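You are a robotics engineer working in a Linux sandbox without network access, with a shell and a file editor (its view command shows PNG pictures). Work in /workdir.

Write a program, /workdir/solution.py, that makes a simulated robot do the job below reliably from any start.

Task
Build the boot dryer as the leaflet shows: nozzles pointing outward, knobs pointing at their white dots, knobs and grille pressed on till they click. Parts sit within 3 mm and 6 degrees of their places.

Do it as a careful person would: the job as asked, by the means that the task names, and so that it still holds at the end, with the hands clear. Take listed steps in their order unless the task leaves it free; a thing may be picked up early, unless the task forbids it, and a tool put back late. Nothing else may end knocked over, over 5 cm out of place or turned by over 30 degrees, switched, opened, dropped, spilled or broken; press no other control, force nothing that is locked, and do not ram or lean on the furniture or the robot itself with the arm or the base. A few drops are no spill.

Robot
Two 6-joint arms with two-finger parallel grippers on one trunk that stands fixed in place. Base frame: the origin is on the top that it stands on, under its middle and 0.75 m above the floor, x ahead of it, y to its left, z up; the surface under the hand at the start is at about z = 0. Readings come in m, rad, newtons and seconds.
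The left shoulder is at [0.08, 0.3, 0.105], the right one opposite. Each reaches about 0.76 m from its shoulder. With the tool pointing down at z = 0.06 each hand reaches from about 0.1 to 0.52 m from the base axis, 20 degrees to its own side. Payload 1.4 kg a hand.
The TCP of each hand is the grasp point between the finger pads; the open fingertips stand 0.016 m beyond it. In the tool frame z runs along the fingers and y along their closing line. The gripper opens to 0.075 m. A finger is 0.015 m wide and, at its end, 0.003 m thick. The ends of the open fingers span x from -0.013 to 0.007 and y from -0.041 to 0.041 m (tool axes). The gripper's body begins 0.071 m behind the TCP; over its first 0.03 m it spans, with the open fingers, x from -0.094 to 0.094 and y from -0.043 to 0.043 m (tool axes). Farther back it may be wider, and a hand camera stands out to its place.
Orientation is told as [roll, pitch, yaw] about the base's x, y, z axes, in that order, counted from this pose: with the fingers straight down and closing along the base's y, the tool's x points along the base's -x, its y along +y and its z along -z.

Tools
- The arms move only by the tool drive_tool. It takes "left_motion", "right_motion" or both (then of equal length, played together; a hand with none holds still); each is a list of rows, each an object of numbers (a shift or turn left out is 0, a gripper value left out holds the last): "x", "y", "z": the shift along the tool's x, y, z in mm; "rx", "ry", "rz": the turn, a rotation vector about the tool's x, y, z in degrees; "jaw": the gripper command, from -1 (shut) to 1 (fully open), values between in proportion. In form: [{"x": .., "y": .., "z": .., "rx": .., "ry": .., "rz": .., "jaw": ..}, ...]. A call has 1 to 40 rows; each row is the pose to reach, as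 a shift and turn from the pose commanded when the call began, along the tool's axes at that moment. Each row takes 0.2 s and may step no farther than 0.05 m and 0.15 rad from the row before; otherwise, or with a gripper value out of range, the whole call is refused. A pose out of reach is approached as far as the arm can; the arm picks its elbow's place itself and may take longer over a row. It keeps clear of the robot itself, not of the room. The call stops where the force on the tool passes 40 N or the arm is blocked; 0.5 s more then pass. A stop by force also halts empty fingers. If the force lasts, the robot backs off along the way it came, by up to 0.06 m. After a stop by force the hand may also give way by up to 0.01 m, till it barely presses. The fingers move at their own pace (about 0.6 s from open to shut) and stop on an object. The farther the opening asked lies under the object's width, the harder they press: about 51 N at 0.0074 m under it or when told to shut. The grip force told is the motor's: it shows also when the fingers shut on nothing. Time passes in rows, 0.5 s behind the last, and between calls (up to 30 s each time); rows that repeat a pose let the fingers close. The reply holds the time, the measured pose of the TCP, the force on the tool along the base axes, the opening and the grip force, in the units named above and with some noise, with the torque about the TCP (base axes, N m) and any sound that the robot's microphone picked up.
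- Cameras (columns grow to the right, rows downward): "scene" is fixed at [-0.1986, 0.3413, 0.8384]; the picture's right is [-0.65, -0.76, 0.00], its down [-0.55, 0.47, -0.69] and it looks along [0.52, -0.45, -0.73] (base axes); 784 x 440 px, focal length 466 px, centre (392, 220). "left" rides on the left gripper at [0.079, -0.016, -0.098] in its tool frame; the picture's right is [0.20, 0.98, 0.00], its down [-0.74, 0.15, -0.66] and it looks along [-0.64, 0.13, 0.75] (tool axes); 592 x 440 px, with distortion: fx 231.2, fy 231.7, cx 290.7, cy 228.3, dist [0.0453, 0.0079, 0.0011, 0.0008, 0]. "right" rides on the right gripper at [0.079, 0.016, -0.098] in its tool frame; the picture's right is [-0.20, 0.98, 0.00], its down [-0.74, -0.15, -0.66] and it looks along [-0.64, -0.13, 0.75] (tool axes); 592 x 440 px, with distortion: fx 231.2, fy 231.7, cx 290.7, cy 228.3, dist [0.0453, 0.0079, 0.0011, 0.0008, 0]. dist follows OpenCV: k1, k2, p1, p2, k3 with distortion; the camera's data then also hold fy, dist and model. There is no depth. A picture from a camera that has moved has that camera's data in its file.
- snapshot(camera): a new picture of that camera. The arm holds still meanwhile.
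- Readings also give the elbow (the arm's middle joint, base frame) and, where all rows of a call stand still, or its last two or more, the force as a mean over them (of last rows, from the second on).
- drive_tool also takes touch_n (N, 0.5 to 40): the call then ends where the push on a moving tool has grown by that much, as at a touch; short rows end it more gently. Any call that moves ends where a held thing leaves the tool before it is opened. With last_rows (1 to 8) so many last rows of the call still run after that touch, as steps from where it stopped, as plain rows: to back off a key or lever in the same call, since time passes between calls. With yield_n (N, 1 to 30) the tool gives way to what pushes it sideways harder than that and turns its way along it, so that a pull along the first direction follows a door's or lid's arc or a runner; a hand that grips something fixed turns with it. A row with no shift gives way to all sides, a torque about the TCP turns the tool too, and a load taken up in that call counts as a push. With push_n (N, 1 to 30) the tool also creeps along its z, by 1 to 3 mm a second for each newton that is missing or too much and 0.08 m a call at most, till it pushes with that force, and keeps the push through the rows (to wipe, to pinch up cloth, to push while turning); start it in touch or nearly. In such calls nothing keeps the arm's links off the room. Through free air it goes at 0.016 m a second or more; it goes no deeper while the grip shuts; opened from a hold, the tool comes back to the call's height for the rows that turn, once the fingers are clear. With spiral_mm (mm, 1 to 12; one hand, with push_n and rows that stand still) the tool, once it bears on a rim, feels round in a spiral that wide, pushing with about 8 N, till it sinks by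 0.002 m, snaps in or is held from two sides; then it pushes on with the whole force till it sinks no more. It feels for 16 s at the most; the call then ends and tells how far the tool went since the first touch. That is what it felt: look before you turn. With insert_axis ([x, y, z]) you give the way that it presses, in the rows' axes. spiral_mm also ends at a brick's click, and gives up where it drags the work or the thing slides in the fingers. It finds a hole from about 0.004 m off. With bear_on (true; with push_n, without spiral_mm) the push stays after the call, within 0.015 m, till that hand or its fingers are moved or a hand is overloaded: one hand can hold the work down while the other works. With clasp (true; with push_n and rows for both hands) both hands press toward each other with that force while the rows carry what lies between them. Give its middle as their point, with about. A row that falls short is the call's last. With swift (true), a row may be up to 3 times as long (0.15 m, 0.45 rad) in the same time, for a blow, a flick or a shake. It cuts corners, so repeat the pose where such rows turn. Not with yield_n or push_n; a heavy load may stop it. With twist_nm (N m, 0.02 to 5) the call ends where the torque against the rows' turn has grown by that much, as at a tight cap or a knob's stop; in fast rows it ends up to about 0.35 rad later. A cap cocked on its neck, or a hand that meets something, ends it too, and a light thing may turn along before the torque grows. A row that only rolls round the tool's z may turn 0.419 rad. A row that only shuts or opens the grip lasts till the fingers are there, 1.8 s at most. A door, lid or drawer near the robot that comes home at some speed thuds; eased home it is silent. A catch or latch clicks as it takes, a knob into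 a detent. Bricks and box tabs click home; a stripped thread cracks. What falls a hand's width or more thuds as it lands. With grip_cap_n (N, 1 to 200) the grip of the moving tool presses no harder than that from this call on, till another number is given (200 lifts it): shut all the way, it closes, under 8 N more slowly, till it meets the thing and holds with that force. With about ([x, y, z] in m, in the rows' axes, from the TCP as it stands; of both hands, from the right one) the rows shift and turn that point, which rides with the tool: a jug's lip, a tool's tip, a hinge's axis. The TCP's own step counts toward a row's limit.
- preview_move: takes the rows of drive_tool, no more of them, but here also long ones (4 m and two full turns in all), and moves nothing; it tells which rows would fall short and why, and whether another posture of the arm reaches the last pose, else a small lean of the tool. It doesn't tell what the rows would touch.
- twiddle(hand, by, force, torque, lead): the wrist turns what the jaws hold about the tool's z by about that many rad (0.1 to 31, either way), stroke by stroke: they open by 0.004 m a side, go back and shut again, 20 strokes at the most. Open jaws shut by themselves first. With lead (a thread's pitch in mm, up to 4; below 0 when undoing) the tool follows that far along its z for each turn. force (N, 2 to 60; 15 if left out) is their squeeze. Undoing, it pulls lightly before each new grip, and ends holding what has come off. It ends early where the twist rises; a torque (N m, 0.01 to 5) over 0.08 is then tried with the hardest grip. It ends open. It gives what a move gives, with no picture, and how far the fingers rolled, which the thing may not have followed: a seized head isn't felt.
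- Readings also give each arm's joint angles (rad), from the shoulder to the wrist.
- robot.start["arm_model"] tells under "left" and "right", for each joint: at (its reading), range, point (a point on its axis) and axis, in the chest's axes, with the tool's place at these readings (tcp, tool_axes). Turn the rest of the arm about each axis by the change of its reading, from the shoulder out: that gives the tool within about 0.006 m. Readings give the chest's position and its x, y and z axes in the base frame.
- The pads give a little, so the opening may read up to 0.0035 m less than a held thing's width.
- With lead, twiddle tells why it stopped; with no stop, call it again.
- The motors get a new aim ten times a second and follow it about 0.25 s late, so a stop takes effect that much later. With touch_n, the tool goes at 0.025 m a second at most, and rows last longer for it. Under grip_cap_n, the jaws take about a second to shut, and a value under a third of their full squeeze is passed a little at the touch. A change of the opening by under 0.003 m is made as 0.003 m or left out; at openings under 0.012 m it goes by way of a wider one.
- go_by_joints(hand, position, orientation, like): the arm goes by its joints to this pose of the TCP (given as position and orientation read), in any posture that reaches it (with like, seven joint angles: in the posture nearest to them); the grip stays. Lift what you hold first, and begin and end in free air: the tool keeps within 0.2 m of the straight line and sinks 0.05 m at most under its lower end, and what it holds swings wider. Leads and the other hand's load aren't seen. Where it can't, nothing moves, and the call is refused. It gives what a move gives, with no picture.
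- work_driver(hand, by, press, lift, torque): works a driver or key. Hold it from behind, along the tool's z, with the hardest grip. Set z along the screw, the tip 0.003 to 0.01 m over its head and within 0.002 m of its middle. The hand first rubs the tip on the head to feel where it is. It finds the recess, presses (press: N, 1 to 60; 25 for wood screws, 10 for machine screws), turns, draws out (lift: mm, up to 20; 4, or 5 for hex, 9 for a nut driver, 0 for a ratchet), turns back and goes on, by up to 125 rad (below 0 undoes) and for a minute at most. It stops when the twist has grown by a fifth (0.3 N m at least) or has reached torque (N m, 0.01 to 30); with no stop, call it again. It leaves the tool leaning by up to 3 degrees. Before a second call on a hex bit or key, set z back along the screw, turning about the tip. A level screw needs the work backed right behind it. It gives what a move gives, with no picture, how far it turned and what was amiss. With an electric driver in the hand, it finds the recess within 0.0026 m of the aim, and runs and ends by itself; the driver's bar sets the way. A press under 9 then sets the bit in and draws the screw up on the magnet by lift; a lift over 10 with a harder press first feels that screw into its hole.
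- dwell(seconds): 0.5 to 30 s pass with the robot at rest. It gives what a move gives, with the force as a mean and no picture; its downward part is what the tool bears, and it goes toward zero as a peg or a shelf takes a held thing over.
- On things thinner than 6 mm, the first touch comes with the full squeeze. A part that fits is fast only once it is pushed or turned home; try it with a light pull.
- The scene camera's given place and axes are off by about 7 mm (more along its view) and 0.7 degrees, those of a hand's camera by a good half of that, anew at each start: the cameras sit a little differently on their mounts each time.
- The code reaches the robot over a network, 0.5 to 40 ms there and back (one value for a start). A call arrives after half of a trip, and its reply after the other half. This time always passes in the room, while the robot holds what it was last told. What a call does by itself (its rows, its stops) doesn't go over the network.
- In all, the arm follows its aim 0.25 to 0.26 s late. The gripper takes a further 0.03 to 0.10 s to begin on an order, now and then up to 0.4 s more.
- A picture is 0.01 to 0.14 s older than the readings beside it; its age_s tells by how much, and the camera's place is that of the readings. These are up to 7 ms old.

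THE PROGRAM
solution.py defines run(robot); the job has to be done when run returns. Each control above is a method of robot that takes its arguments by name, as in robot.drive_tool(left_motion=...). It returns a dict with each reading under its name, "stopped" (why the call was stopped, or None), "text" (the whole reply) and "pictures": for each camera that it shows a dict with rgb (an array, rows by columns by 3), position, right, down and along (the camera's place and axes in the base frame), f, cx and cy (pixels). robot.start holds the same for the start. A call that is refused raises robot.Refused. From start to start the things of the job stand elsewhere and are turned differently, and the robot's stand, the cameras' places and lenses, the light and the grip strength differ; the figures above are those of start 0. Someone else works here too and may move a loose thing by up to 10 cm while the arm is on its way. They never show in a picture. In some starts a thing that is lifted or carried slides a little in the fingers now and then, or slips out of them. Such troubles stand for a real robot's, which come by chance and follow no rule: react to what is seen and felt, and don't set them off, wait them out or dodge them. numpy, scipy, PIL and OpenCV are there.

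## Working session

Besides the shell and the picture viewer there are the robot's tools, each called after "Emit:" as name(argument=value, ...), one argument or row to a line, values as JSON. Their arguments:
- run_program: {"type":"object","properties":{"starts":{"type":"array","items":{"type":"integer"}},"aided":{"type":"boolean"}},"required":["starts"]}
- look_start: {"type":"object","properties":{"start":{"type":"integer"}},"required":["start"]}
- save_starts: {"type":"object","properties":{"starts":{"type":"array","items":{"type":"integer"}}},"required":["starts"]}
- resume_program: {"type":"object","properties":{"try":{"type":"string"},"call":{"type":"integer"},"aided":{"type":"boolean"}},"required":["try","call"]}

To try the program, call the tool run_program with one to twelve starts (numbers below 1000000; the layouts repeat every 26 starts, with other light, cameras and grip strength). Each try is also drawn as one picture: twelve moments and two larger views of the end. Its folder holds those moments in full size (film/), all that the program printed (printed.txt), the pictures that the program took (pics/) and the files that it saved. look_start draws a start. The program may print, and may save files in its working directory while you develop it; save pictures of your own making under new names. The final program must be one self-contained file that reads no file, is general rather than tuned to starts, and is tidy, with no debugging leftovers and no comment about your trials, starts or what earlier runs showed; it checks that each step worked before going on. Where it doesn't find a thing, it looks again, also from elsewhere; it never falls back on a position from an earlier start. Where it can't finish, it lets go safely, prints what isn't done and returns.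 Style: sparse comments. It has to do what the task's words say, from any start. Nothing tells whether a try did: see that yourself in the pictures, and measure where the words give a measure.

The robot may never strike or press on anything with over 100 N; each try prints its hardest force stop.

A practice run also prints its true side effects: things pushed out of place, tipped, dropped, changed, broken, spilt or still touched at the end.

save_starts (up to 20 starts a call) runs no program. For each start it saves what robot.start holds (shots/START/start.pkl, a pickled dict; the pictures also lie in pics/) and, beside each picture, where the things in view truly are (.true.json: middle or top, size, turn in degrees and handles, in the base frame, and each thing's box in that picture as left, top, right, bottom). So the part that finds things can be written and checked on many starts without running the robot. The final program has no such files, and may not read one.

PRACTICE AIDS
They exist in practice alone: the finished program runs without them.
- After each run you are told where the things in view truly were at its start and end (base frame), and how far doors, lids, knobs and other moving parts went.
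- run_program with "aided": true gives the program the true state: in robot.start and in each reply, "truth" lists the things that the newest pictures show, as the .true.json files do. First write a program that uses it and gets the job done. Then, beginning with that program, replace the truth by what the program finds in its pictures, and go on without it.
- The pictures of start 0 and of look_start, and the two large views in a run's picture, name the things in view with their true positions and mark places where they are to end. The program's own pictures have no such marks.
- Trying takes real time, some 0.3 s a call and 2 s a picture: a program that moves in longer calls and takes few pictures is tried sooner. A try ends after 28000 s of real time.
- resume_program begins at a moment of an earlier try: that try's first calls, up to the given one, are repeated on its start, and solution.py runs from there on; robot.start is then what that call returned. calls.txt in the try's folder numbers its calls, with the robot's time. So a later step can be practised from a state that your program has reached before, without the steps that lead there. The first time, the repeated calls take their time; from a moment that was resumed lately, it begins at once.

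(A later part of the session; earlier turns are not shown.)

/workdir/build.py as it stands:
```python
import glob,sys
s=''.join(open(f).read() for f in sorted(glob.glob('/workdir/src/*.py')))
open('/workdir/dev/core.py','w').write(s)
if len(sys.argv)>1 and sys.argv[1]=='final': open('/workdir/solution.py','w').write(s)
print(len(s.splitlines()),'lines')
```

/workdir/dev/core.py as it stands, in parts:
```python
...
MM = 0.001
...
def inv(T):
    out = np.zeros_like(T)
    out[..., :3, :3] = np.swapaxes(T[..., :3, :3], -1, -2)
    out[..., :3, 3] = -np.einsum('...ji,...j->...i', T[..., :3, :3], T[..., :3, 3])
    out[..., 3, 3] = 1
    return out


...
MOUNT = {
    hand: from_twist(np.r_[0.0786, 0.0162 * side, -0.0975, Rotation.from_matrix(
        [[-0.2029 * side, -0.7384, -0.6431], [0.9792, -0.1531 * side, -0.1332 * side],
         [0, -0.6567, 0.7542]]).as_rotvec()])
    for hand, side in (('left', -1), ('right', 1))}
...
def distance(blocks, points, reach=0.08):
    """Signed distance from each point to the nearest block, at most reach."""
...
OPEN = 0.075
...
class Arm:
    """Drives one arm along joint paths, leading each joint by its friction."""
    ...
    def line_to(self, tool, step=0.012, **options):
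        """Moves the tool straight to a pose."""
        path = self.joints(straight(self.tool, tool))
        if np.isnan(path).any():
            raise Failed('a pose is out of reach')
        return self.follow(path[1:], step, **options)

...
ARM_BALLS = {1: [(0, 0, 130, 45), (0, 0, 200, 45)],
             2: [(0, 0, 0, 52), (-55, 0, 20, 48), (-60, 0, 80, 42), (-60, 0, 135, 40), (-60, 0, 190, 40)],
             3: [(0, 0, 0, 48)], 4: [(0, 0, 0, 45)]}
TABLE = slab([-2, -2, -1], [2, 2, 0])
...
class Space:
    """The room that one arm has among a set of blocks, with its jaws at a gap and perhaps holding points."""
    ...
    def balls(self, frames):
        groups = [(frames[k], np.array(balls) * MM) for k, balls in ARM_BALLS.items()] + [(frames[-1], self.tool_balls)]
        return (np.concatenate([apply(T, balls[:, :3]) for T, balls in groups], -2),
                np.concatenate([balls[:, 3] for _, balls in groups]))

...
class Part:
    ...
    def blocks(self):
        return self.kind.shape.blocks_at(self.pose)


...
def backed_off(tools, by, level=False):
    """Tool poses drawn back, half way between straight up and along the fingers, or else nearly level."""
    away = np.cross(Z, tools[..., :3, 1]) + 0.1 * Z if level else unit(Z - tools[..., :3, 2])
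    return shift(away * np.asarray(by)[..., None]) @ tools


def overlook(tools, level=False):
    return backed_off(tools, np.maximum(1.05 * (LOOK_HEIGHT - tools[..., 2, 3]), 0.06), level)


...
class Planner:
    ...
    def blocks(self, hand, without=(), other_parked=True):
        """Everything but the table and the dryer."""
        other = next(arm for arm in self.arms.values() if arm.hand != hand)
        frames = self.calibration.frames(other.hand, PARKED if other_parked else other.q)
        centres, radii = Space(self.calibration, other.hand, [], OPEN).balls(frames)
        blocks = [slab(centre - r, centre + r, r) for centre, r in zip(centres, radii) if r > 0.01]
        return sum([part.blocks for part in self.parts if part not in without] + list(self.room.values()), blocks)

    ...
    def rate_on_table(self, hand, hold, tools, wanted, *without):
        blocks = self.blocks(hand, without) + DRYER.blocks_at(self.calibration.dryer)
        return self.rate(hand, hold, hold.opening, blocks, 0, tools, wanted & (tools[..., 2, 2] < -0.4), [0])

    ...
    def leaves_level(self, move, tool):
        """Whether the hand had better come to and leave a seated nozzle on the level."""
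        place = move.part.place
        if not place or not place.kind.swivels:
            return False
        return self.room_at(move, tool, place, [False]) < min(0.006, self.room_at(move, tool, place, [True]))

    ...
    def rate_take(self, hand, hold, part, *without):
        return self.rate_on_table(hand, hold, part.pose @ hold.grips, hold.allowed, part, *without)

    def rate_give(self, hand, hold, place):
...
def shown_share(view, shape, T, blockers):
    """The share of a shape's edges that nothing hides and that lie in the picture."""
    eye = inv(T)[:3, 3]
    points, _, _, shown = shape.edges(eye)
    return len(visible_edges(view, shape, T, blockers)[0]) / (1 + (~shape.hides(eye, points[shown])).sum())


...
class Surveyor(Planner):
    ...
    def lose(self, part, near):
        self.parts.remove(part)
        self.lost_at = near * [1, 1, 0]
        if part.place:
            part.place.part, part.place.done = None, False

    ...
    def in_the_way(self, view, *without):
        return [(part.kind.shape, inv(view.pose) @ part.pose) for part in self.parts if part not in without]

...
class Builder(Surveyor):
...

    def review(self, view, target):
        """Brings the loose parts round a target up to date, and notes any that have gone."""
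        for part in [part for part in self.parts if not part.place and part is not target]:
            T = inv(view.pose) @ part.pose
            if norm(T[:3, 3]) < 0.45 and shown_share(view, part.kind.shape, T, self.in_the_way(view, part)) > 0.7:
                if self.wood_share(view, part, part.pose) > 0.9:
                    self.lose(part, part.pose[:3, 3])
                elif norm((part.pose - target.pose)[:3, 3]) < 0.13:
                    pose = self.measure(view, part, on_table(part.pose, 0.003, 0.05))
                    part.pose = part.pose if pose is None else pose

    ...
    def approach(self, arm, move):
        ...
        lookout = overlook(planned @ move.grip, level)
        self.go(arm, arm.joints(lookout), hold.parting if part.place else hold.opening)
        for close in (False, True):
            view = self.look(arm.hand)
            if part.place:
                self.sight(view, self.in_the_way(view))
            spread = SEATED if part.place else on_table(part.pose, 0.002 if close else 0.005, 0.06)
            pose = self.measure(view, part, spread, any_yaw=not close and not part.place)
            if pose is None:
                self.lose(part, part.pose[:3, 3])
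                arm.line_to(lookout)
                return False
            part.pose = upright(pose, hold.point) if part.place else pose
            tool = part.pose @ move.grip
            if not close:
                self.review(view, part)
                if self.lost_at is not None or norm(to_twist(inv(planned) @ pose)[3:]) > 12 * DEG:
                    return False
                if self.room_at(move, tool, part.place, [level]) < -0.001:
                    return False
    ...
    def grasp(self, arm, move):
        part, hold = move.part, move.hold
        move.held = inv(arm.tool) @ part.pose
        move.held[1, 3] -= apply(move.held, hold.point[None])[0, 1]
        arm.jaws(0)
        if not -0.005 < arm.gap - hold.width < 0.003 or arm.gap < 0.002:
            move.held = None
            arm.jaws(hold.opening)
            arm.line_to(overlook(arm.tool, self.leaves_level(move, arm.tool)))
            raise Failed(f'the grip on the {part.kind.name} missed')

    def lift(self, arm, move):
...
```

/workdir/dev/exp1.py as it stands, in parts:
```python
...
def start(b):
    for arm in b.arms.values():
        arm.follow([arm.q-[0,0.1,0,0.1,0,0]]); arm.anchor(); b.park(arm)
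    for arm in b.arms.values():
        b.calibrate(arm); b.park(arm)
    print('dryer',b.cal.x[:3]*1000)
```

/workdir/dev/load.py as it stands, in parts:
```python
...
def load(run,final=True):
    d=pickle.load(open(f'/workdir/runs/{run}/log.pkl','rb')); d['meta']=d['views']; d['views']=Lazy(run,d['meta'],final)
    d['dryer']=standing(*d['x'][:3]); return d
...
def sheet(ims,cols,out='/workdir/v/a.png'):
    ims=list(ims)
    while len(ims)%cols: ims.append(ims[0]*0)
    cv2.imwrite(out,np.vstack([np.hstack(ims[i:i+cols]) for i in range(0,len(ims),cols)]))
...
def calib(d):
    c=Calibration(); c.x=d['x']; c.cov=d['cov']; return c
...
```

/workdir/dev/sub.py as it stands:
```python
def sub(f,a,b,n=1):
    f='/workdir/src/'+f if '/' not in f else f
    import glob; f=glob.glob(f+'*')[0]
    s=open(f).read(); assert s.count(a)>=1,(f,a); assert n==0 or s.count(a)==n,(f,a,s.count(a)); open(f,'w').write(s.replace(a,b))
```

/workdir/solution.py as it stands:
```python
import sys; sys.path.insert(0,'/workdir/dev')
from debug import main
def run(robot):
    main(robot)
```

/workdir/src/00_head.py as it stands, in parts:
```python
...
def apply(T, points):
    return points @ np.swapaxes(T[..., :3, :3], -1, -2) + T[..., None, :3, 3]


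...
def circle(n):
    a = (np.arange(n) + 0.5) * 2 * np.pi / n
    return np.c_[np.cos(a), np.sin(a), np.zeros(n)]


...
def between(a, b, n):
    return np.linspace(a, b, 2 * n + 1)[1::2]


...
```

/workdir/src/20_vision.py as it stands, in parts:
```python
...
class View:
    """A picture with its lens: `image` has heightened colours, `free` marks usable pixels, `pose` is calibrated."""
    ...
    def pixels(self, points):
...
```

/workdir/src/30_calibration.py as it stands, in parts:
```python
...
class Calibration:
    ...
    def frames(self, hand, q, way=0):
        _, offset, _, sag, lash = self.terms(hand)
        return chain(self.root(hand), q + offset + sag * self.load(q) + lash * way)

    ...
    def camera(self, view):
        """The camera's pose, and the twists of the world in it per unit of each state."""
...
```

```bash
cd /workdir; cat dev/load.py dev/show.py; ls shots | head -30; ls runs | tail -5; ls runs/015_start3 runs/015_start3/film
```

```text
import sys; sys.path.insert(0,'/workdir/dev')
from core import *
import pickle,glob,json
np.set_printoptions(precision=1,suppress=True,linewidth=170)
def mm(T): return (to_twist(T)/np.repeat([MM,DEG],3)).round(1)
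KINDS={k.name:k for k in (CEDAR,FILTER,GRILLE,HEAT_KNOB,TIMER_KNOB,CUP,TUBE,EXTENSION,BOOT,SHOE)}
def mk(e,final=True):
    if 'rgb' not in e:
        im=cv2.imread(e['file'],-1); e=dict(e,rgb=im[...,:3].copy(),free=np.packbits(im[...,3]>0))
    R=e['read']; v=View(e['camera'],dict(rgb=e['rgb'],f=e['focal'][0],fy=e['focal'][1],cx=e['centre'][0]+.5,cy=e['centre'][1]+.5,dist=e['dist'],position=R[:3,3],right=R[:3,0],down=R[:3,1],along=R[:3,2]))
    v.pose=e['final' if final else 'pose']; v.free=np.unpackbits(e['free']).reshape(v.free.shape); v.q=e['q']; v.way=e['way']; v.gap=e['gap']; v.mount=e['mount']; v.used=e['used']; v.notes=e.get('notes',[])
    return v
class Lazy:
    def __init__(s,run,meta,final): s.run,s.meta,s.final=run,meta,final
    def __len__(s): return len(s.meta)
    def __getitem__(s,i):
        v=mk(dict(s.meta[i],file=f'/workdir/runs/{s.run}/v/{i}.png'),s.final); v.n=i; return v
def load(run,final=True):
    d=pickle.load(open(f'/workdir/runs/{run}/log.pkl','rb')); d['meta']=d['views']; d['views']=Lazy(run,d['meta'],final)
    d['dryer']=standing(*d['x'][:3]); return d
def crop(v,shape,T,size=330,label='',draw=True,gamma=0.7,pad=1.25):
    uv=v.pixels(apply(T,shape.corners)); c=(uv.min(0)+uv.max(0))/2; w=max((uv.max(0)-uv.min(0)).max()*pad,40); s=size/w
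    if v.camera!='scene': s=-s
    M=np.array([[s,0,size/2-s*c[0]],[0,s,size/2-s*c[1]]])
    im=cv2.warpAffine((255*(v.rgb[...,::-1]/255.)**gamma).astype('u1'),M,(size,size),flags=cv2.INTER_CUBIC)
    if draw:
        e=Edges(v,shape,T,2)
        for p,o,wt in zip(e.uv,e.offset,e.weight):
            q=M@np.r_[p,1]; cv2.circle(im,(int(q[0]*4),int(q[1]*4)),5,(0,255,0) if abs(o)<0.8 and wt>0.3 else (0,0,255),-1,cv2.LINE_AA,2)
    cv2.putText(im,label,(3,14),0,0.45,(0,255,255),1); return im
def sheet(ims,cols,out='/workdir/v/a.png'):
    ims=list(ims)
    while len(ims)%cols: ims.append(ims[0]*0)
    cv2.imwrite(out,np.vstack([np.hstack(ims[i:i+cols]) for i in range(0,len(ims),cols)]))
PAL=np.array([(120,170,200),(0,0,0),(255,255,255),(255,0,0),(0,200,0),(0,140,255),(40,60,130),(0,0,255),(255,0,255),(128,128,128)],'u1')
def up(v,im): return im[::-1,::-1].copy() if v.camera!='scene' else cv2.resize(im,(592,440))
NAMES={'boot nozzle':BOOT,'shoe nozzle':SHOE,'long air tube':TUBE,'short extension tube':EXTENSION,'drip cup':CUP,'cedar scent block':CEDAR,'dryer air filter':FILTER,'dryer intake grille':GRILLE}
def truth(start):
    out=[]; D=None
    for f in glob.glob(f'/workdir/shots/{start%26}/pics/*true.json'):
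        for t in json.load(open(f))['things']:
            x,y=t['centre'][:2]
            if t['name']=='boot dryer base': D=standing(x,y,(t['yaw']+90)*DEG)
            elif t['name'] in NAMES:
                k=NAMES[t['name']]; T=standing(x,y,t['yaw']*DEG)@shift([{SHOE:-0.0105,BOOT:-0.014}.get(k,0),0,0])
                if not any(norm(T[:2,3]-o[1][:2,3])<0.01 for o in out): out.append((k,T))
    return D,out
def runs(pat): return sorted(r.split('/')[-2] for r in glob.glob(f'/workdir/runs/{pat}/log.pkl'))
def startof(r): return int(r.split('start')[1])
def calib(d):
    c=Calibration(); c.x=d['x']; c.cov=d['cov']; return c
def offline(r,cls=None):
    d=load(r); st=pickle.load(open(f'/workdir/shots/{startof(r)%26}/start.pkl','rb'))
    s=(cls or Surveyor)(SimpleNamespace(start=st)); s.calibration.x=d['x']; s.calibration.cov=d['cov']; s.leaflet=d['leaflet']; s.bounds=d['bounds']; s.room=d['room']; s.room.pop('unknown',0)
    s.views=[v for v in d['views'] if v.used]
    for a in s.arms.values(): a.q=PARKED.copy()
    return s,d
from load import *
# show.py run n n n ...   -> crops of the noted fits;  n:f = full picture
run=glob.glob(f'/workdir/runs/{sys.argv[1]}')[0].split('/')[-1]; d=load(run,False); ims=[]
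for a in sys.argv[2:]:
    v=d['views'][int(a.split(':')[0])]
    if a.endswith(':f'):
        im=v.rgb[...,::-1].copy()
        for name,T,who,sh in v.notes:
            for p in Edges(v,DRYER if name=='dryer' else KINDS[name].shape,T,2).uv: cv2.circle(im,(int(p[0]*4),int(p[1]*4)),2,(0,255,0),-1,cv2.LINE_AA,2)
        im=cv2.resize(up(v,im),(444,330)); cv2.putText(im,a,(3,14),0,0.45,(0,255,255),1); ims.append(im); continue
    for name,T,who,sh in v.notes:
        if name!='dryer' and who!='review': ims.append(np.pad(crop(v,KINDS[name].shape,T,330,f'{v.n} {who} {sh:.2f}',draw=not a.endswith(':n'),pad=1.5),((0,0),(0,114*any(x.endswith(':f') for x in sys.argv[2:])),(0,0))))
sheet(ims,min(len(ims),3 if ims[0].shape[1]>400 else 4))
0
1
10
11
12
13
14
15
16
17
18
19
2
20
21
22
23
24
25
3
4
5
6
8
9
014_start1
015_start1
015_start18
015_start3
015_start5
runs/015_start3:
calls.txt
debug.txt
film
film.png
log.pkl
pics
printed.txt
solution.py
v

runs/015_start3/film:
00_0s.png
01_12s.png
02_27s.png
03_41s.png
04_54s.png
05_67s.png
06_74s.png
07_87s.png
08_101s.png
09_112s.png
10_129s.png
11_138s.png
```

```bash
cd /workdir/dev; cat > t23.py <<'E'
from load import *
ims=[]
for st in (1,3,5,18):
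    d=load(f'015_start{st}'); c=calib(d)
    s=pickle.load(open(f'/workdir/shots/{st}/start.pkl','rb'))
    v=View('scene',s['pictures']['scene']); v.pose=c.camera(v)[0]
    im=cv2.resize(v.rgb[...,::-1],None,fx=3,fy=3,interpolation=cv2.INTER_CUBIC)
    for hand in ('left','right'):
        a=Arm(SimpleNamespace(start=s),hand,c); fr=c.frames(hand,a.q)
        sp=Space(c,hand,[],OPEN); C,R=sp.balls(fr)
        im2=im.copy()
        for p,r in zip(C,R):
            if r<0.012: continue
            q=apply(inv(v.pose),p[None])[0]; uv=(v.pixels(q)+.5)*3-.5
            cv2.circle(im2,tuple(int(x) for x in uv),int(3*r*v.focal[0]/q[2]),(0,255,0),1,cv2.LINE_AA)
        q=apply(inv(v.pose),fr[3][:3,3][None])[0]; u,w=((v.pixels(q)+.5)*3).astype(int)
        H=300 if hand=='left' else 180
        P=cv2.copyMakeBorder(im2,600,600,600,600,0); ims.append(cv2.resize(P[w+600-H+60:w+600+H+60,u+600-H:u+600+H],(450,450)))
sheet(ims[:6],3)
E
python3 t23.py
```

```text
(no output)
```

View /workdir/v/a.png

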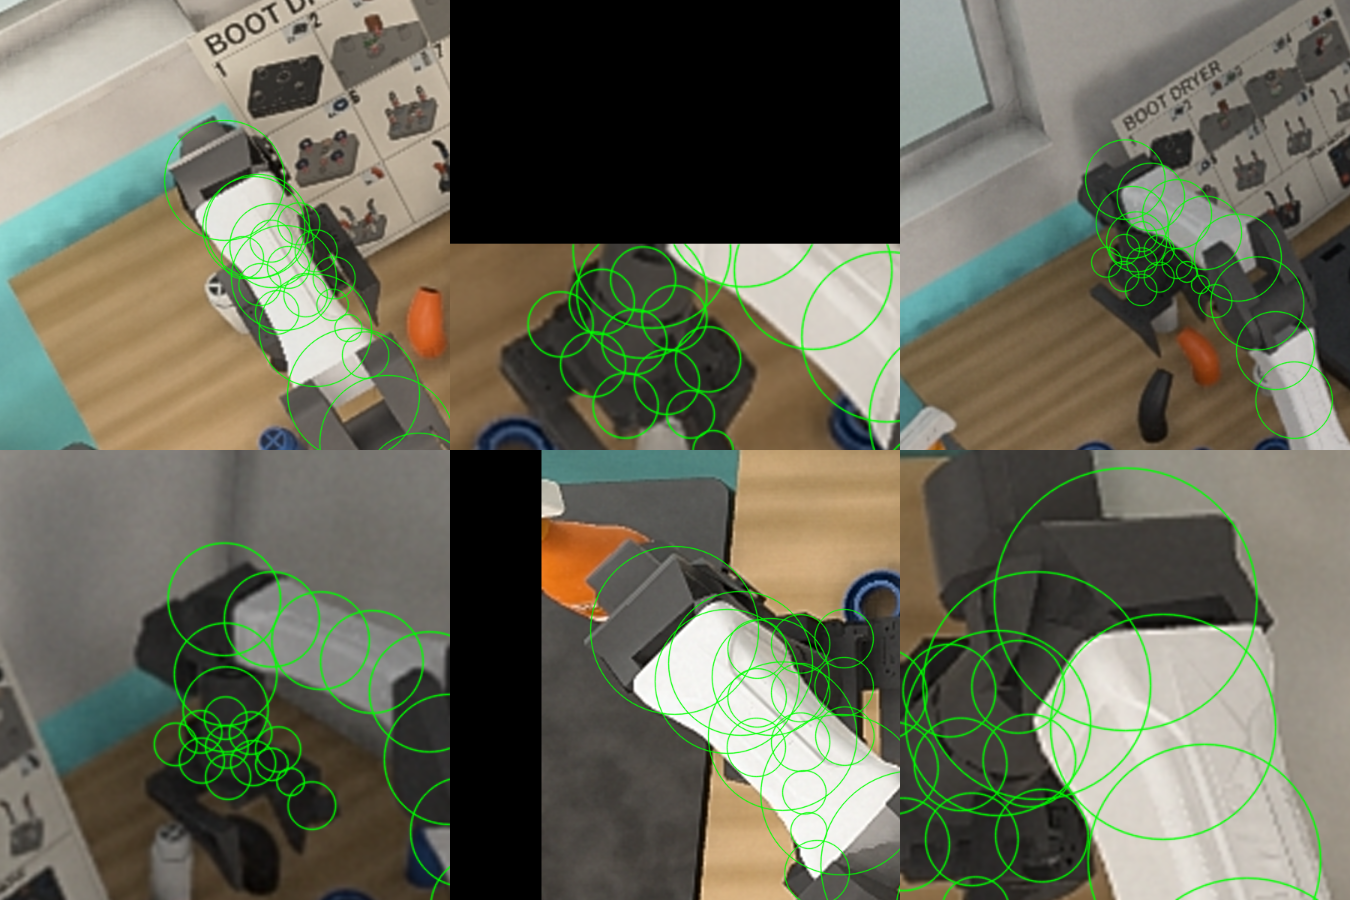

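```bash
cd /workdir/dev; cat > t23.py <<'E'
from load import *
ims=[]
EX={3:[(-60,0,72,44),(-40,0,30,40)]}
for st in (1,3,5,18):
    d=load(f'015_start{st}'); c=calib(d)
    s=pickle.load(open(f'/workdir/shots/{st}/start.pkl','rb'))
    v=View('scene',s['pictures']['scene']); v.pose=c.camera(v)[0]
    im=cv2.resize((255*(v.rgb[...,::-1]/255.)**.6).astype('u1'),None,fx=3,fy=3,interpolation=cv2.INTER_CUBIC)
    for hand in ('left','right'):
        a=Arm(SimpleNamespace(start=s),hand,c); fr=c.frames(hand,a.q)
        im2=im.copy()
        for col,B in (((0,255,0),{3:ARM_BALLS[3],4:ARM_BALLS[4]}),((0,0,255),EX)):
          for k,bs in B.items():
            for b in np.array(bs)*MM:
              q=apply(inv(v.pose)@fr[k],b[None,:3])[0]; uv=(v.pixels(q)+.5)*3-.5
              cv2.circle(im2,tuple(int(x) for x in uv),int(3*b[3]*v.focal[0]/q[2]),col,1,cv2.LINE_AA)
        q=apply(inv(v.pose),fr[4][:3,3][None])[0]; u,w=((v.pixels(q)+.5)*3).astype(int)
        H=int(170/q[2])
        if w<0: continue
        P=cv2.copyMakeBorder(im2,600,600,600,600,0); ims.append(cv2.resize(P[w+600-H:w+600+H,u+600-H:u+600+H],(400,400)))
sheet(ims[:8],4)
E
python3 t23.py
```

```text
(no output)
```

View /workdir/v/a.png

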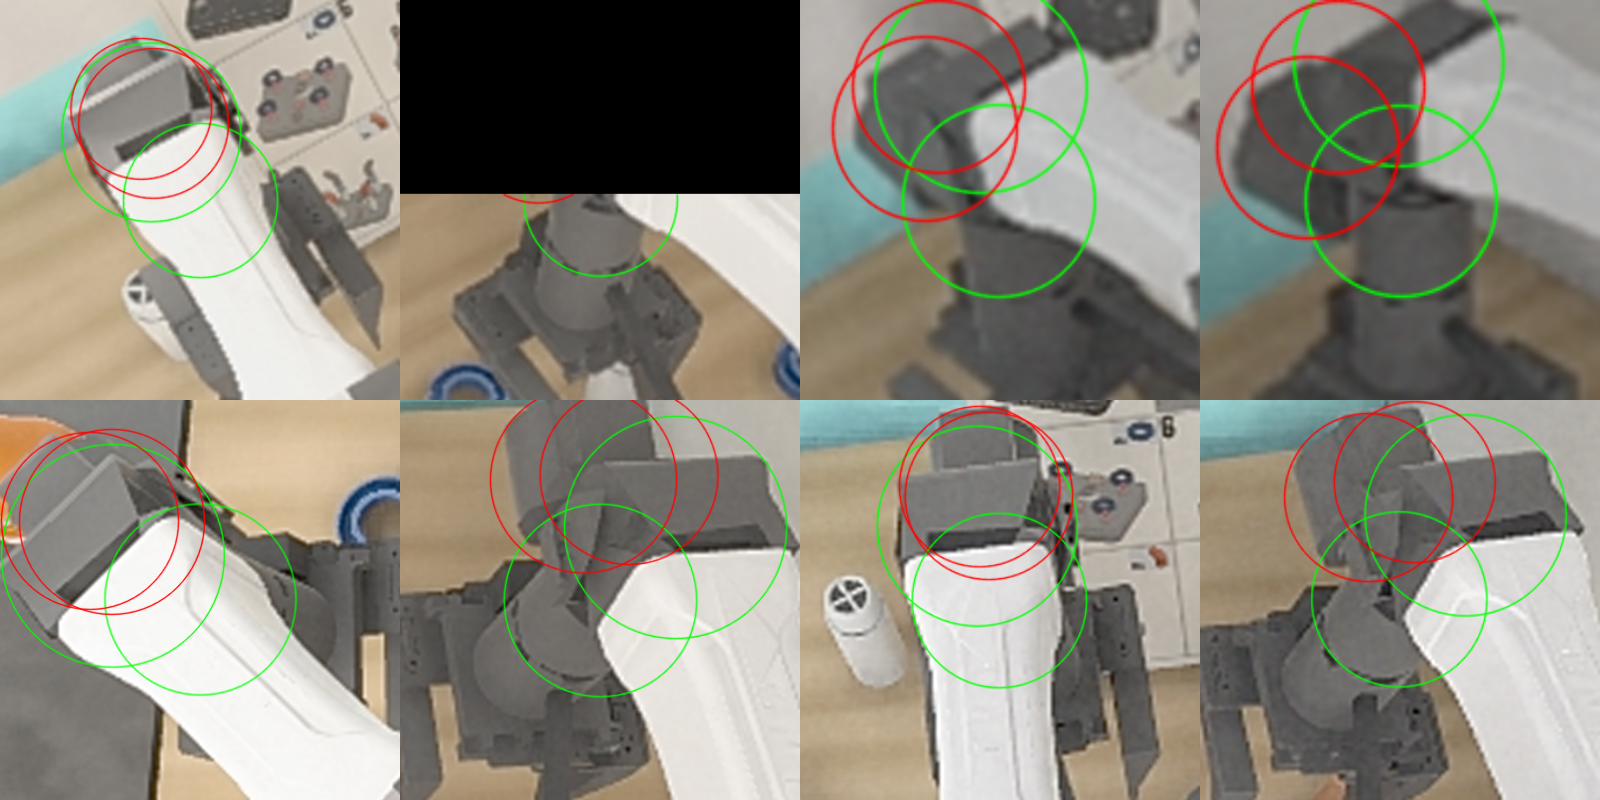

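```bash
cd /workdir/dev; cat > x.py <<'E'
from sub import sub
sub('50',"3: [(0, 0, 0, 48)], 4: [(0, 0, 0, 45)]}","3: [(0, 0, 0, 54), (-58, 0, 66, 46)], 4: [(0, 0, 0, 40)]}")
sub('65',"""        return self.rate_on_table(hand, hold, part.pose @ hold.grips, hold.allowed, part, *without)
""","""        \"\"\"Scores of the grips on a loose part; low where the camera would not see it.\"\"\"
        tools = part.pose @ hold.grips
        score = self.rate_on_table(hand, hold, tools, hold.allowed, part, *without)
        good = score > 0.003
        eyes = (np.array([overlook(tools[good]), backed_off(tools[good], 0.037)]) @ MOUNT[hand])[..., :3, 3]
        rays = between(apply(part.pose, hold.point[None]), eyes, 10)
        hidden = distance(self.blocks(hand, [part, *without]), rays).min((0, 1)) < 0.003
        score[good] = np.where(hidden, 0.003, score[good])
        return score
""")
sub('90',"""            if pose is None:
                self.lose(part, part.pose[:3, 3])
                arm.line_to(lookout)
""","""            if pose is None and self.hidden(view, part):
                pose = part.pose
            if pose is None:
                self.lose(part, part.pose[:3, 3])
                arm.line_to(lookout)
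""")
sub('90',"""    def review(self, view, target):""","""    def hidden(self, view, part):
        return shown_share(view, part.kind.shape, inv(view.pose) @ part.pose, self.in_the_way(view, part)) < 0.5

    def review(self, view, target):""")
sub('90',"""            arm.line_to(overlook(arm.tool, self.leaves_level(move, arm.tool)))
            raise""","""            arm.line_to(overlook(arm.tool, self.leaves_level(move, arm.tool)))
            self.lose(part, part.pose[:3, 3])
            raise""")
E
python3 x.py; cd ..; python3 build.py; cd dev; time python3 t14.py '012*' 0 2>&1 | tail -30
```

```text
2076 lines
012_start27: ceR24 fiL12 grL12 heR18 tiR6 drR12 drL12 drL12 drR30 aiL12 aiR18 aiL18 aiR-6 exL24 exR24 boR42(4) boL42 shL30 shR30 18s
012_start34: ceR24 fiR-12 grR12 heR12 tiR12 drR12 drR12 drR12 drL18 aiR18 aiR18 aiL24 aiR42 exR18 exL48 boR48[20] boR@66 boR>-48 boR48 shR18[-60] shR@6 shR36 22s
012_start36: ceR12 fiL>-30 fiR12 grL24 heR12 tiR0 drL12 drL18 drR18 drR12 aiL18 aiL24 aiL42 aiR48 exR24 exL42 boR30[70] boR@60[10] boL@54 boL>6 boL36 shL>-18 shL42 shR24 33s
012_start39: ceR24 fiR6 grR12 heR12 tiR-12 drR12 drR12 drL18 drR24 aiR12 aiR18 aiR18 aiL24 exR48 exR48 boR24[-70] boR@36[-20] boR@72 boL>-36 boR48 shR24[-50] shL@78[-10] shL@78 shR30 22s
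012_start43: ceR48 fiR6 grR6 heR0 tiR0 drL36 drR24 drL30 drR48 aiR12 aiR12 aiR12 aiR24 exR18 exR18 boR48 boR>0 boR48 shR48 shL>12 shL42 25s
real	2m2.029s
user	2m1.796s
sys	0m0.306s
```

Emit:
run_program(
  starts=[1,3,5,18],
)

```text
start 1: the program ran to its end; ended at 1414 s after 816 calls; force stops 0; side effects: none; picture: runs/016_start1/film.png
truly, at the start (base frame, m): boot dryer base middle [0.334, -0.008, 0.042], turned -90.0 degrees; cedar scent block middle [0.075, -0.157, 0.023], turned -24.0 degrees; drip cup middle [0.163, 0.492, 0.007], turned -160.0 degrees; long air tube middle [0.205, 0.376, 0.048], turned 133.0 degrees; shoe nozzle middle [0.401, 0.206, 0.04], turned -50.0 degrees; drip cup middle [0.52, -0.288, 0.007], turned 162.0 degrees; long air tube middle [0.115, -0.4, 0.048], turned 87.0 degrees; shoe nozzle middle [0.333, -0.247, 0.04], turned 6.0 degrees; drip cup middle [0.026, 0.157, 0.007], turned 143.0 degrees; long air tube middle [0.53, 0.368, 0.048], turned -32.0 degrees; short extension tube middle [0.362, 0.404, 0.036], turned -73.0 degrees; boot nozzle middle [0.444, 0.342, 0.048], turned 144.0 degrees; drip cup middle [0.404, -0.522, 0.007], turned -23.0 degrees; long air tube middle [0.458, -0.37, 0.048], turned -91.0 degrees; short extension tube middle [0.38, -0.344, 0.036], turned 168.0 degrees; boot nozzle middle [0.314, -0.377, 0.048], turned -93.0 degrees
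truly, at the end (base frame, m): boot dryer base middle [0.334, -0.008, 0.042], turned -90.0 degrees; cedar scent block middle [0.431, -0.007, 0.051], turned 90.0 degrees; drip cup middle [0.266, 0.077, 0.057], turned -19.0 degrees; long air tube middle [0.265, 0.077, 0.112], turned -48.0 degrees; shoe nozzle middle [0.401, 0.206, 0.04], turned -50.0 degrees; drip cup middle [0.266, -0.094, 0.057], turned 154.0 degrees; long air tube middle [0.266, -0.093, 0.112], turned -105.0 degrees; shoe nozzle middle [0.333, -0.247, 0.04], turned 6.0 degrees; drip cup middle [0.402, 0.078, 0.057], turned 139.0 degrees; long air tube middle [0.401, 0.078, 0.111], turned -38.0 degrees; short extension tube middle [0.401, 0.079, 0.175], turned -114.0 degrees; boot nozzle middle [0.216, 0.225, 0.025], turned -102.0 degrees; drip cup middle [0.402, -0.093, 0.057], turned -135.0 degrees; long air tube middle [0.402, -0.092, 0.111], turned -79.0 degrees; short extension tube middle [0.402, -0.093, 0.175], turned -179.0 degrees; boot nozzle middle [0.496, -0.443, 0.016], turned -47.0 degrees
Stopped because no boot nozzle is to be had
Not fitted: boot nozzle
Not fitted: boot nozzle
Not fitted: shoe nozzle
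Not fitted: shoe nozzle
181 pictures 1265 s wall; 35 events: 125:FAILED the hand would come too near the robot in approach | 150:held cedar block #30 True [-0.8  3.1 -0.9 -2.3 -0.9 -0.1] | 541:replan drip cup | 630:jam air tube | 911:held boot nozzle #113 True [-3.7  1.   0.1  0.3 -0.2 -3.7] | 914:STOP stopped in row 7 (right hand): the held thing left the tool; the commanded pose is now the measured  | 914:lose boot nozzle in feel | 914:FAILED the boot nozzle slipped out of the fingers in go | 924:FAILED no free path in go | 959:held boot nozzle #118 Tru

start 3: the program ran to its end; ended at 665 s after 416 calls; force stops 0; side effects: none; picture: runs/016_start3/film.png
truly, at the start (base frame, m): boot dryer base middle [0.314, 0.008, 0.042], turned -87.0 degrees; cedar scent block middle [0.31, -0.208, 0.023], turned -169.0 degrees; drip cup middle [0.217, 0.286, 0.007], turned 22.0 degrees; long air tube middle [0.06, 0.101, 0.048], turned 37.0 degrees; shoe nozzle middle [0.401, 0.267, 0.04], turned 15.0 degrees; drip cup middle [0.375, -0.391, 0.007], turned 166.0 degrees; long air tube middle [0.502, -0.278, 0.048], turned -167.0 degrees; shoe nozzle middle [0.438, -0.234, 0.04], turned 94.0 degrees; drip cup middle [0.37, 0.464, 0.007], turned 115.0 degrees; long air tube middle [0.505, 0.249, 0.048], turned 57.0 degrees; short extension tube middle [0.244, 0.377, 0.036], turned -96.0 degrees; boot nozzle middle [0.365, 0.361, 0.048], turned -74.0 degrees; drip cup middle [0.091, 0.003, 0.007], turned -93.0 degrees; long air tube middle [0.268, -0.355, 0.048], turned 75.0 degrees; short extension tube middle [0.367, -0.493, 0.036], turned 48.0 degrees; boot nozzle middle [0.473, -0.354, 0.048], turned 69.0 degrees
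truly, at the end (base frame, m): boot dryer base middle [0.314, 0.008, 0.042], turned -87.0 degrees; cedar scent block middle [0.398, -0.162, 0.007], turned 175.0 degrees; drip cup middle [0.217, 0.286, 0.007], turned 22.0 degrees; long air tube middle [0.06, 0.101, 0.048], turned 37.0 degrees; shoe nozzle middle [0.401, 0.267, 0.04], turned 15.0 degrees; drip cup middle [0.375, -0.391, 0.007], turned 166.0 degrees; long air tube middle [0.502, -0.278, 0.048], turned -167.0 degrees; shoe nozzle middle [0.434, -0.242, 0.04], turned 96.0 degrees; drip cup middle [0.37, 0.464, 0.007], turned 115.0 degrees; long air tube middle [0.505, 0.249, 0.048], turned 57.0 degrees; short extension tube middle [0.244, 0.377, 0.036], turned -96.0 degrees; boot nozzle middle [0.365, 0.361, 0.048], turned -74.0 degrees; drip cup middle [0.091, 0.003, 0.007], turned -93.0 degrees; long air tube middle [0.268, -0.355, 0.048], turned 75.0 degrees; short extension tube middle [0.367, -0.493, 0.036], turned 48.0 degrees; boot nozzle middle [0.473, -0.354, 0.048], turned 69.0 degrees
Stopped because the grip on the cedar block missed
Not fitted: cedar block
Not fitted: filter
Not fitted: grille
Not fitted: heat knob
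Not fitted: timer knob
Not fitted: drip cup
Not fitted: drip cup
Not fitted: drip cup
Not fitted: drip cup
Not fitted: air tube
Not fitted: air tube
Not fitted: air tube
Not fitted: air tube
Not fitted: extension
Not fitted: extension
Not fitted: boot nozzle
Not fitted: boot nozzle
Not fitted: shoe nozzle
Not fitted: shoe nozzle
102 pictures 565 s wall; 50 events: 182:jam cedar block | 201:jam cedar block | 234:jam cedar block | 254:jam cedar block | 256:FAILED the cedar block does not go on in put_on | 294:lose cedar block in grasp | 294:FAILED the grip on the cedar block missed in g | 313:held cedar block #46 True [ 0.9  3.6  2.5  7.7 -0.2  1.2] | 313:FAILED the cedar block has shifted too far in the fingers in put_on | 338:held cedar block #51 True [ 0.8  4.   2.6  7.6  0.2 -0.9] | 338:FAILED the cedar block has shifted too far in the fingers in put_on

start 5: the program ran to its end; ended at 1771 s after 1234 calls; force stops 0; side effects: none; picture: runs/016_start5/film.png
truly, at the start (base frame, m): boot dryer base middle [0.304, 0.098, 0.042], turned -95.0 degrees; cedar scent block middle [0.367, -0.396, 0.023], turned 8.0 degrees; drip cup middle [0.407, 0.32, 0.007], turned -62.0 degrees; long air tube middle [0.485, 0.294, 0.048], turned -90.0 degrees; shoe nozzle middle [0.325, 0.436, 0.04], turned -106.0 degrees; drip cup middle [0.158, -0.189, 0.007], turned -63.0 degrees; long air tube middle [0.48, 0.048, 0.048], turned 35.0 degrees; shoe nozzle middle [0.254, -0.095, 0.04], turned 6.0 degrees; drip cup middle [0.38, 0.541, 0.007], turned -3.0 degrees; long air tube middle [0.208, 0.388, 0.048], turned -136.0 degrees; short extension tube middle [0.554, 0.347, 0.036], turned -79.0 degrees; boot nozzle middle [0.491, 0.459, 0.048],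 turned -168.0 degrees; drip cup middle [0.446, -0.199, 0.007], turned 93.0 degrees; long air tube middle [0.48, 0.117, 0.048], turned 117.0 degrees; short extension tube middle [0.355, -0.34, 0.036], turned -70.0 degrees; boot nozzle middle [0.376, -0.275, 0.048], turned 170.0 degrees
truly, at the end (base frame, m): boot dryer base middle [0.304, 0.098, 0.042], turned -95.0 degrees; cedar scent block middle [0.401, 0.09, 0.051], turned 85.0 degrees; drip cup middle [0.378, 0.178, 0.057], turned 0.0 degrees; long air tube middle [0.378, 0.178, 0.111], turned -101.0 degrees; shoe nozzle middle [0.243, 0.2, 0.179], turned 86.0 degrees; drip cup middle [0.23, 0.018, 0.057], turned -16.0 degrees; long air tube middle [0.365, 0.008, 0.111], turned 22.0 degrees; shoe nozzle middle [0.229, 0.009, 0.179], turned -95.0 degrees; drip cup middle [0.242, 0.189, 0.057], turned 2.0 degrees; long air tube middle [0.243, 0.189, 0.111], turned -131.0 degrees; short extension tube middle [0.378, 0.178, 0.175], turned -113.0 degrees; boot nozzle middle [0.38, 0.192, 0.238], turned 83.0 degrees; drip cup middle [0.365, 0.008, 0.057], turned 164.0 degrees; long air tube middle [0.23, 0.019, 0.111], turned -32.0 degrees; short extension tube middle [0.365, 0.008, 0.175], turned -83.0 degrees; boot nozzle middle [0.362, -0.005, 0.238], turned -102.0 degrees
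218 pictures 1868 s wall; 43 events: 136:held cedar block #33 True [-1.9  1.3  3.3  0.3 -1.1  0.4] | 136:FAILED the cedar block has shifted too far in the fingers in put_on | 186:jam cedar block | 204:jam cedar block | 236:jam cedar block | 240:FAILED the cedar block has shifted too far in the fingers in put_on | 295:jam cedar block | 315:jam cedar block | 334:jam cedar block | 353:jam cedar block | 355:FAILED the cedar block does not go on in put_on | 394:held cedar block #56 True [ 1.3  1.  -0.8  4.   0.1 -0.5] | 394:FAILED the c

start 18: the program ran to its end; ended at 2450 s after 1475 calls; force stops 0; side effects: none; picture: runs/016_start18/film.png
truly, at the start (base frame, m): boot dryer base middle [0.308, 0.089, 0.042], turned -87.0 degrees; dryer air filter middle [0.428, 0.348, 0.014], turned -26.0 degrees; cedar scent block middle [0.439, -0.379, 0.023], turned -169.0 degrees; drip cup middle [0.2, 0.423, 0.007], turned -53.0 degrees; long air tube middle [0.281, 0.61, 0.048], turned -29.0 degrees; shoe nozzle middle [0.316, 0.432, 0.04], turned 71.0 degrees; drip cup middle [0.13, -0.155, 0.007], turned -63.0 degrees; long air tube middle [0.56, -0.188, 0.048], turned -125.0 degrees; shoe nozzle middle [0.455, -0.246, 0.04], turned 108.0 degrees; drip cup middle [0.153, 0.546, 0.007], turned 85.0 degrees; long air tube middle [0.556, 0.414, 0.048], turned 117.0 degrees; short extension tube middle [0.362, 0.538, 0.036], turned -32.0 degrees; boot nozzle middle [0.451, 0.483, 0.048], turned 6.0 degrees; drip cup middle [0.302, -0.302, 0.007], turned 173.0 degrees; long air tube middle [0.627, -0.271, 0.048], turned 167.0 degrees; short extension tube middle [0.482, 0.024, 0.036], turned -105.0 degrees
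truly, at the end (base frame, m): boot dryer base middle [0.309, 0.089, 0.042], turned -87.0 degrees; cedar scent block middle [0.406, 0.094, 0.051], turned -87.0 degrees; drip cup middle [0.371, 0.177, 0.057], turned -2.0 degrees; long air tube middle [0.371, 0.178, 0.111], turned -171.0 degrees; shoe nozzle middle [0.301, 0.423, 0.04], turned -53.0 degrees; drip cup middle [0.245, 0.0, 0.057], turned -60.0 degrees; long air tube middle [0.381, 0.007, 0.111], turned -84.0 degrees; shoe nozzle middle [0.234, 0.18, 0.179], turned 96.0 degrees; drip cup middle [0.235, 0.17, 0.057], turned 106.0 degrees; long air tube middle [0.235, 0.169, 0.111], turned 121.0 degrees; short extension tube middle [0.381, 0.008, 0.175], turned -59.0 degrees; boot nozzle middle [0.37, 0.192, 0.238], turned 93.0 degrees; drip cup middle [0.381, 0.008, 0.057], turned 55.0 degrees; long air tube middle [0.245, 0.0, 0.112], turned 155.0 degrees; short extension tube middle [0.371, 0.178, 0.175], turned -92.0 degrees; boot nozzle middle [0.381, -0.006, 0.238], turned -90.0 degrees
Stopped because no free path
Not fitted: shoe nozzle
271 pictures 2788 s wall; 64 events: 123:unseen cedar block in approach #28 | 130:held cedar block #29 False [-0. -0.  0.  0.  0.  0.] | 138:held cedar block #30 True [-3.3  0.1 -0.5 -0.1 -0.7  0.1] | 156:jam cedar block | 172:jam cedar block | 190:jam cedar block | 228:jam cedar block | 231:FAILED the cedar block does not go on in put_on | 307:FAILED the filter has shifted too far in the fingers in put_on | 336:FAILED the filter has shifted too far in the fingers in put_on | 382:jam filter | 416:jam filter | 449:jam filter | 481:j
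```

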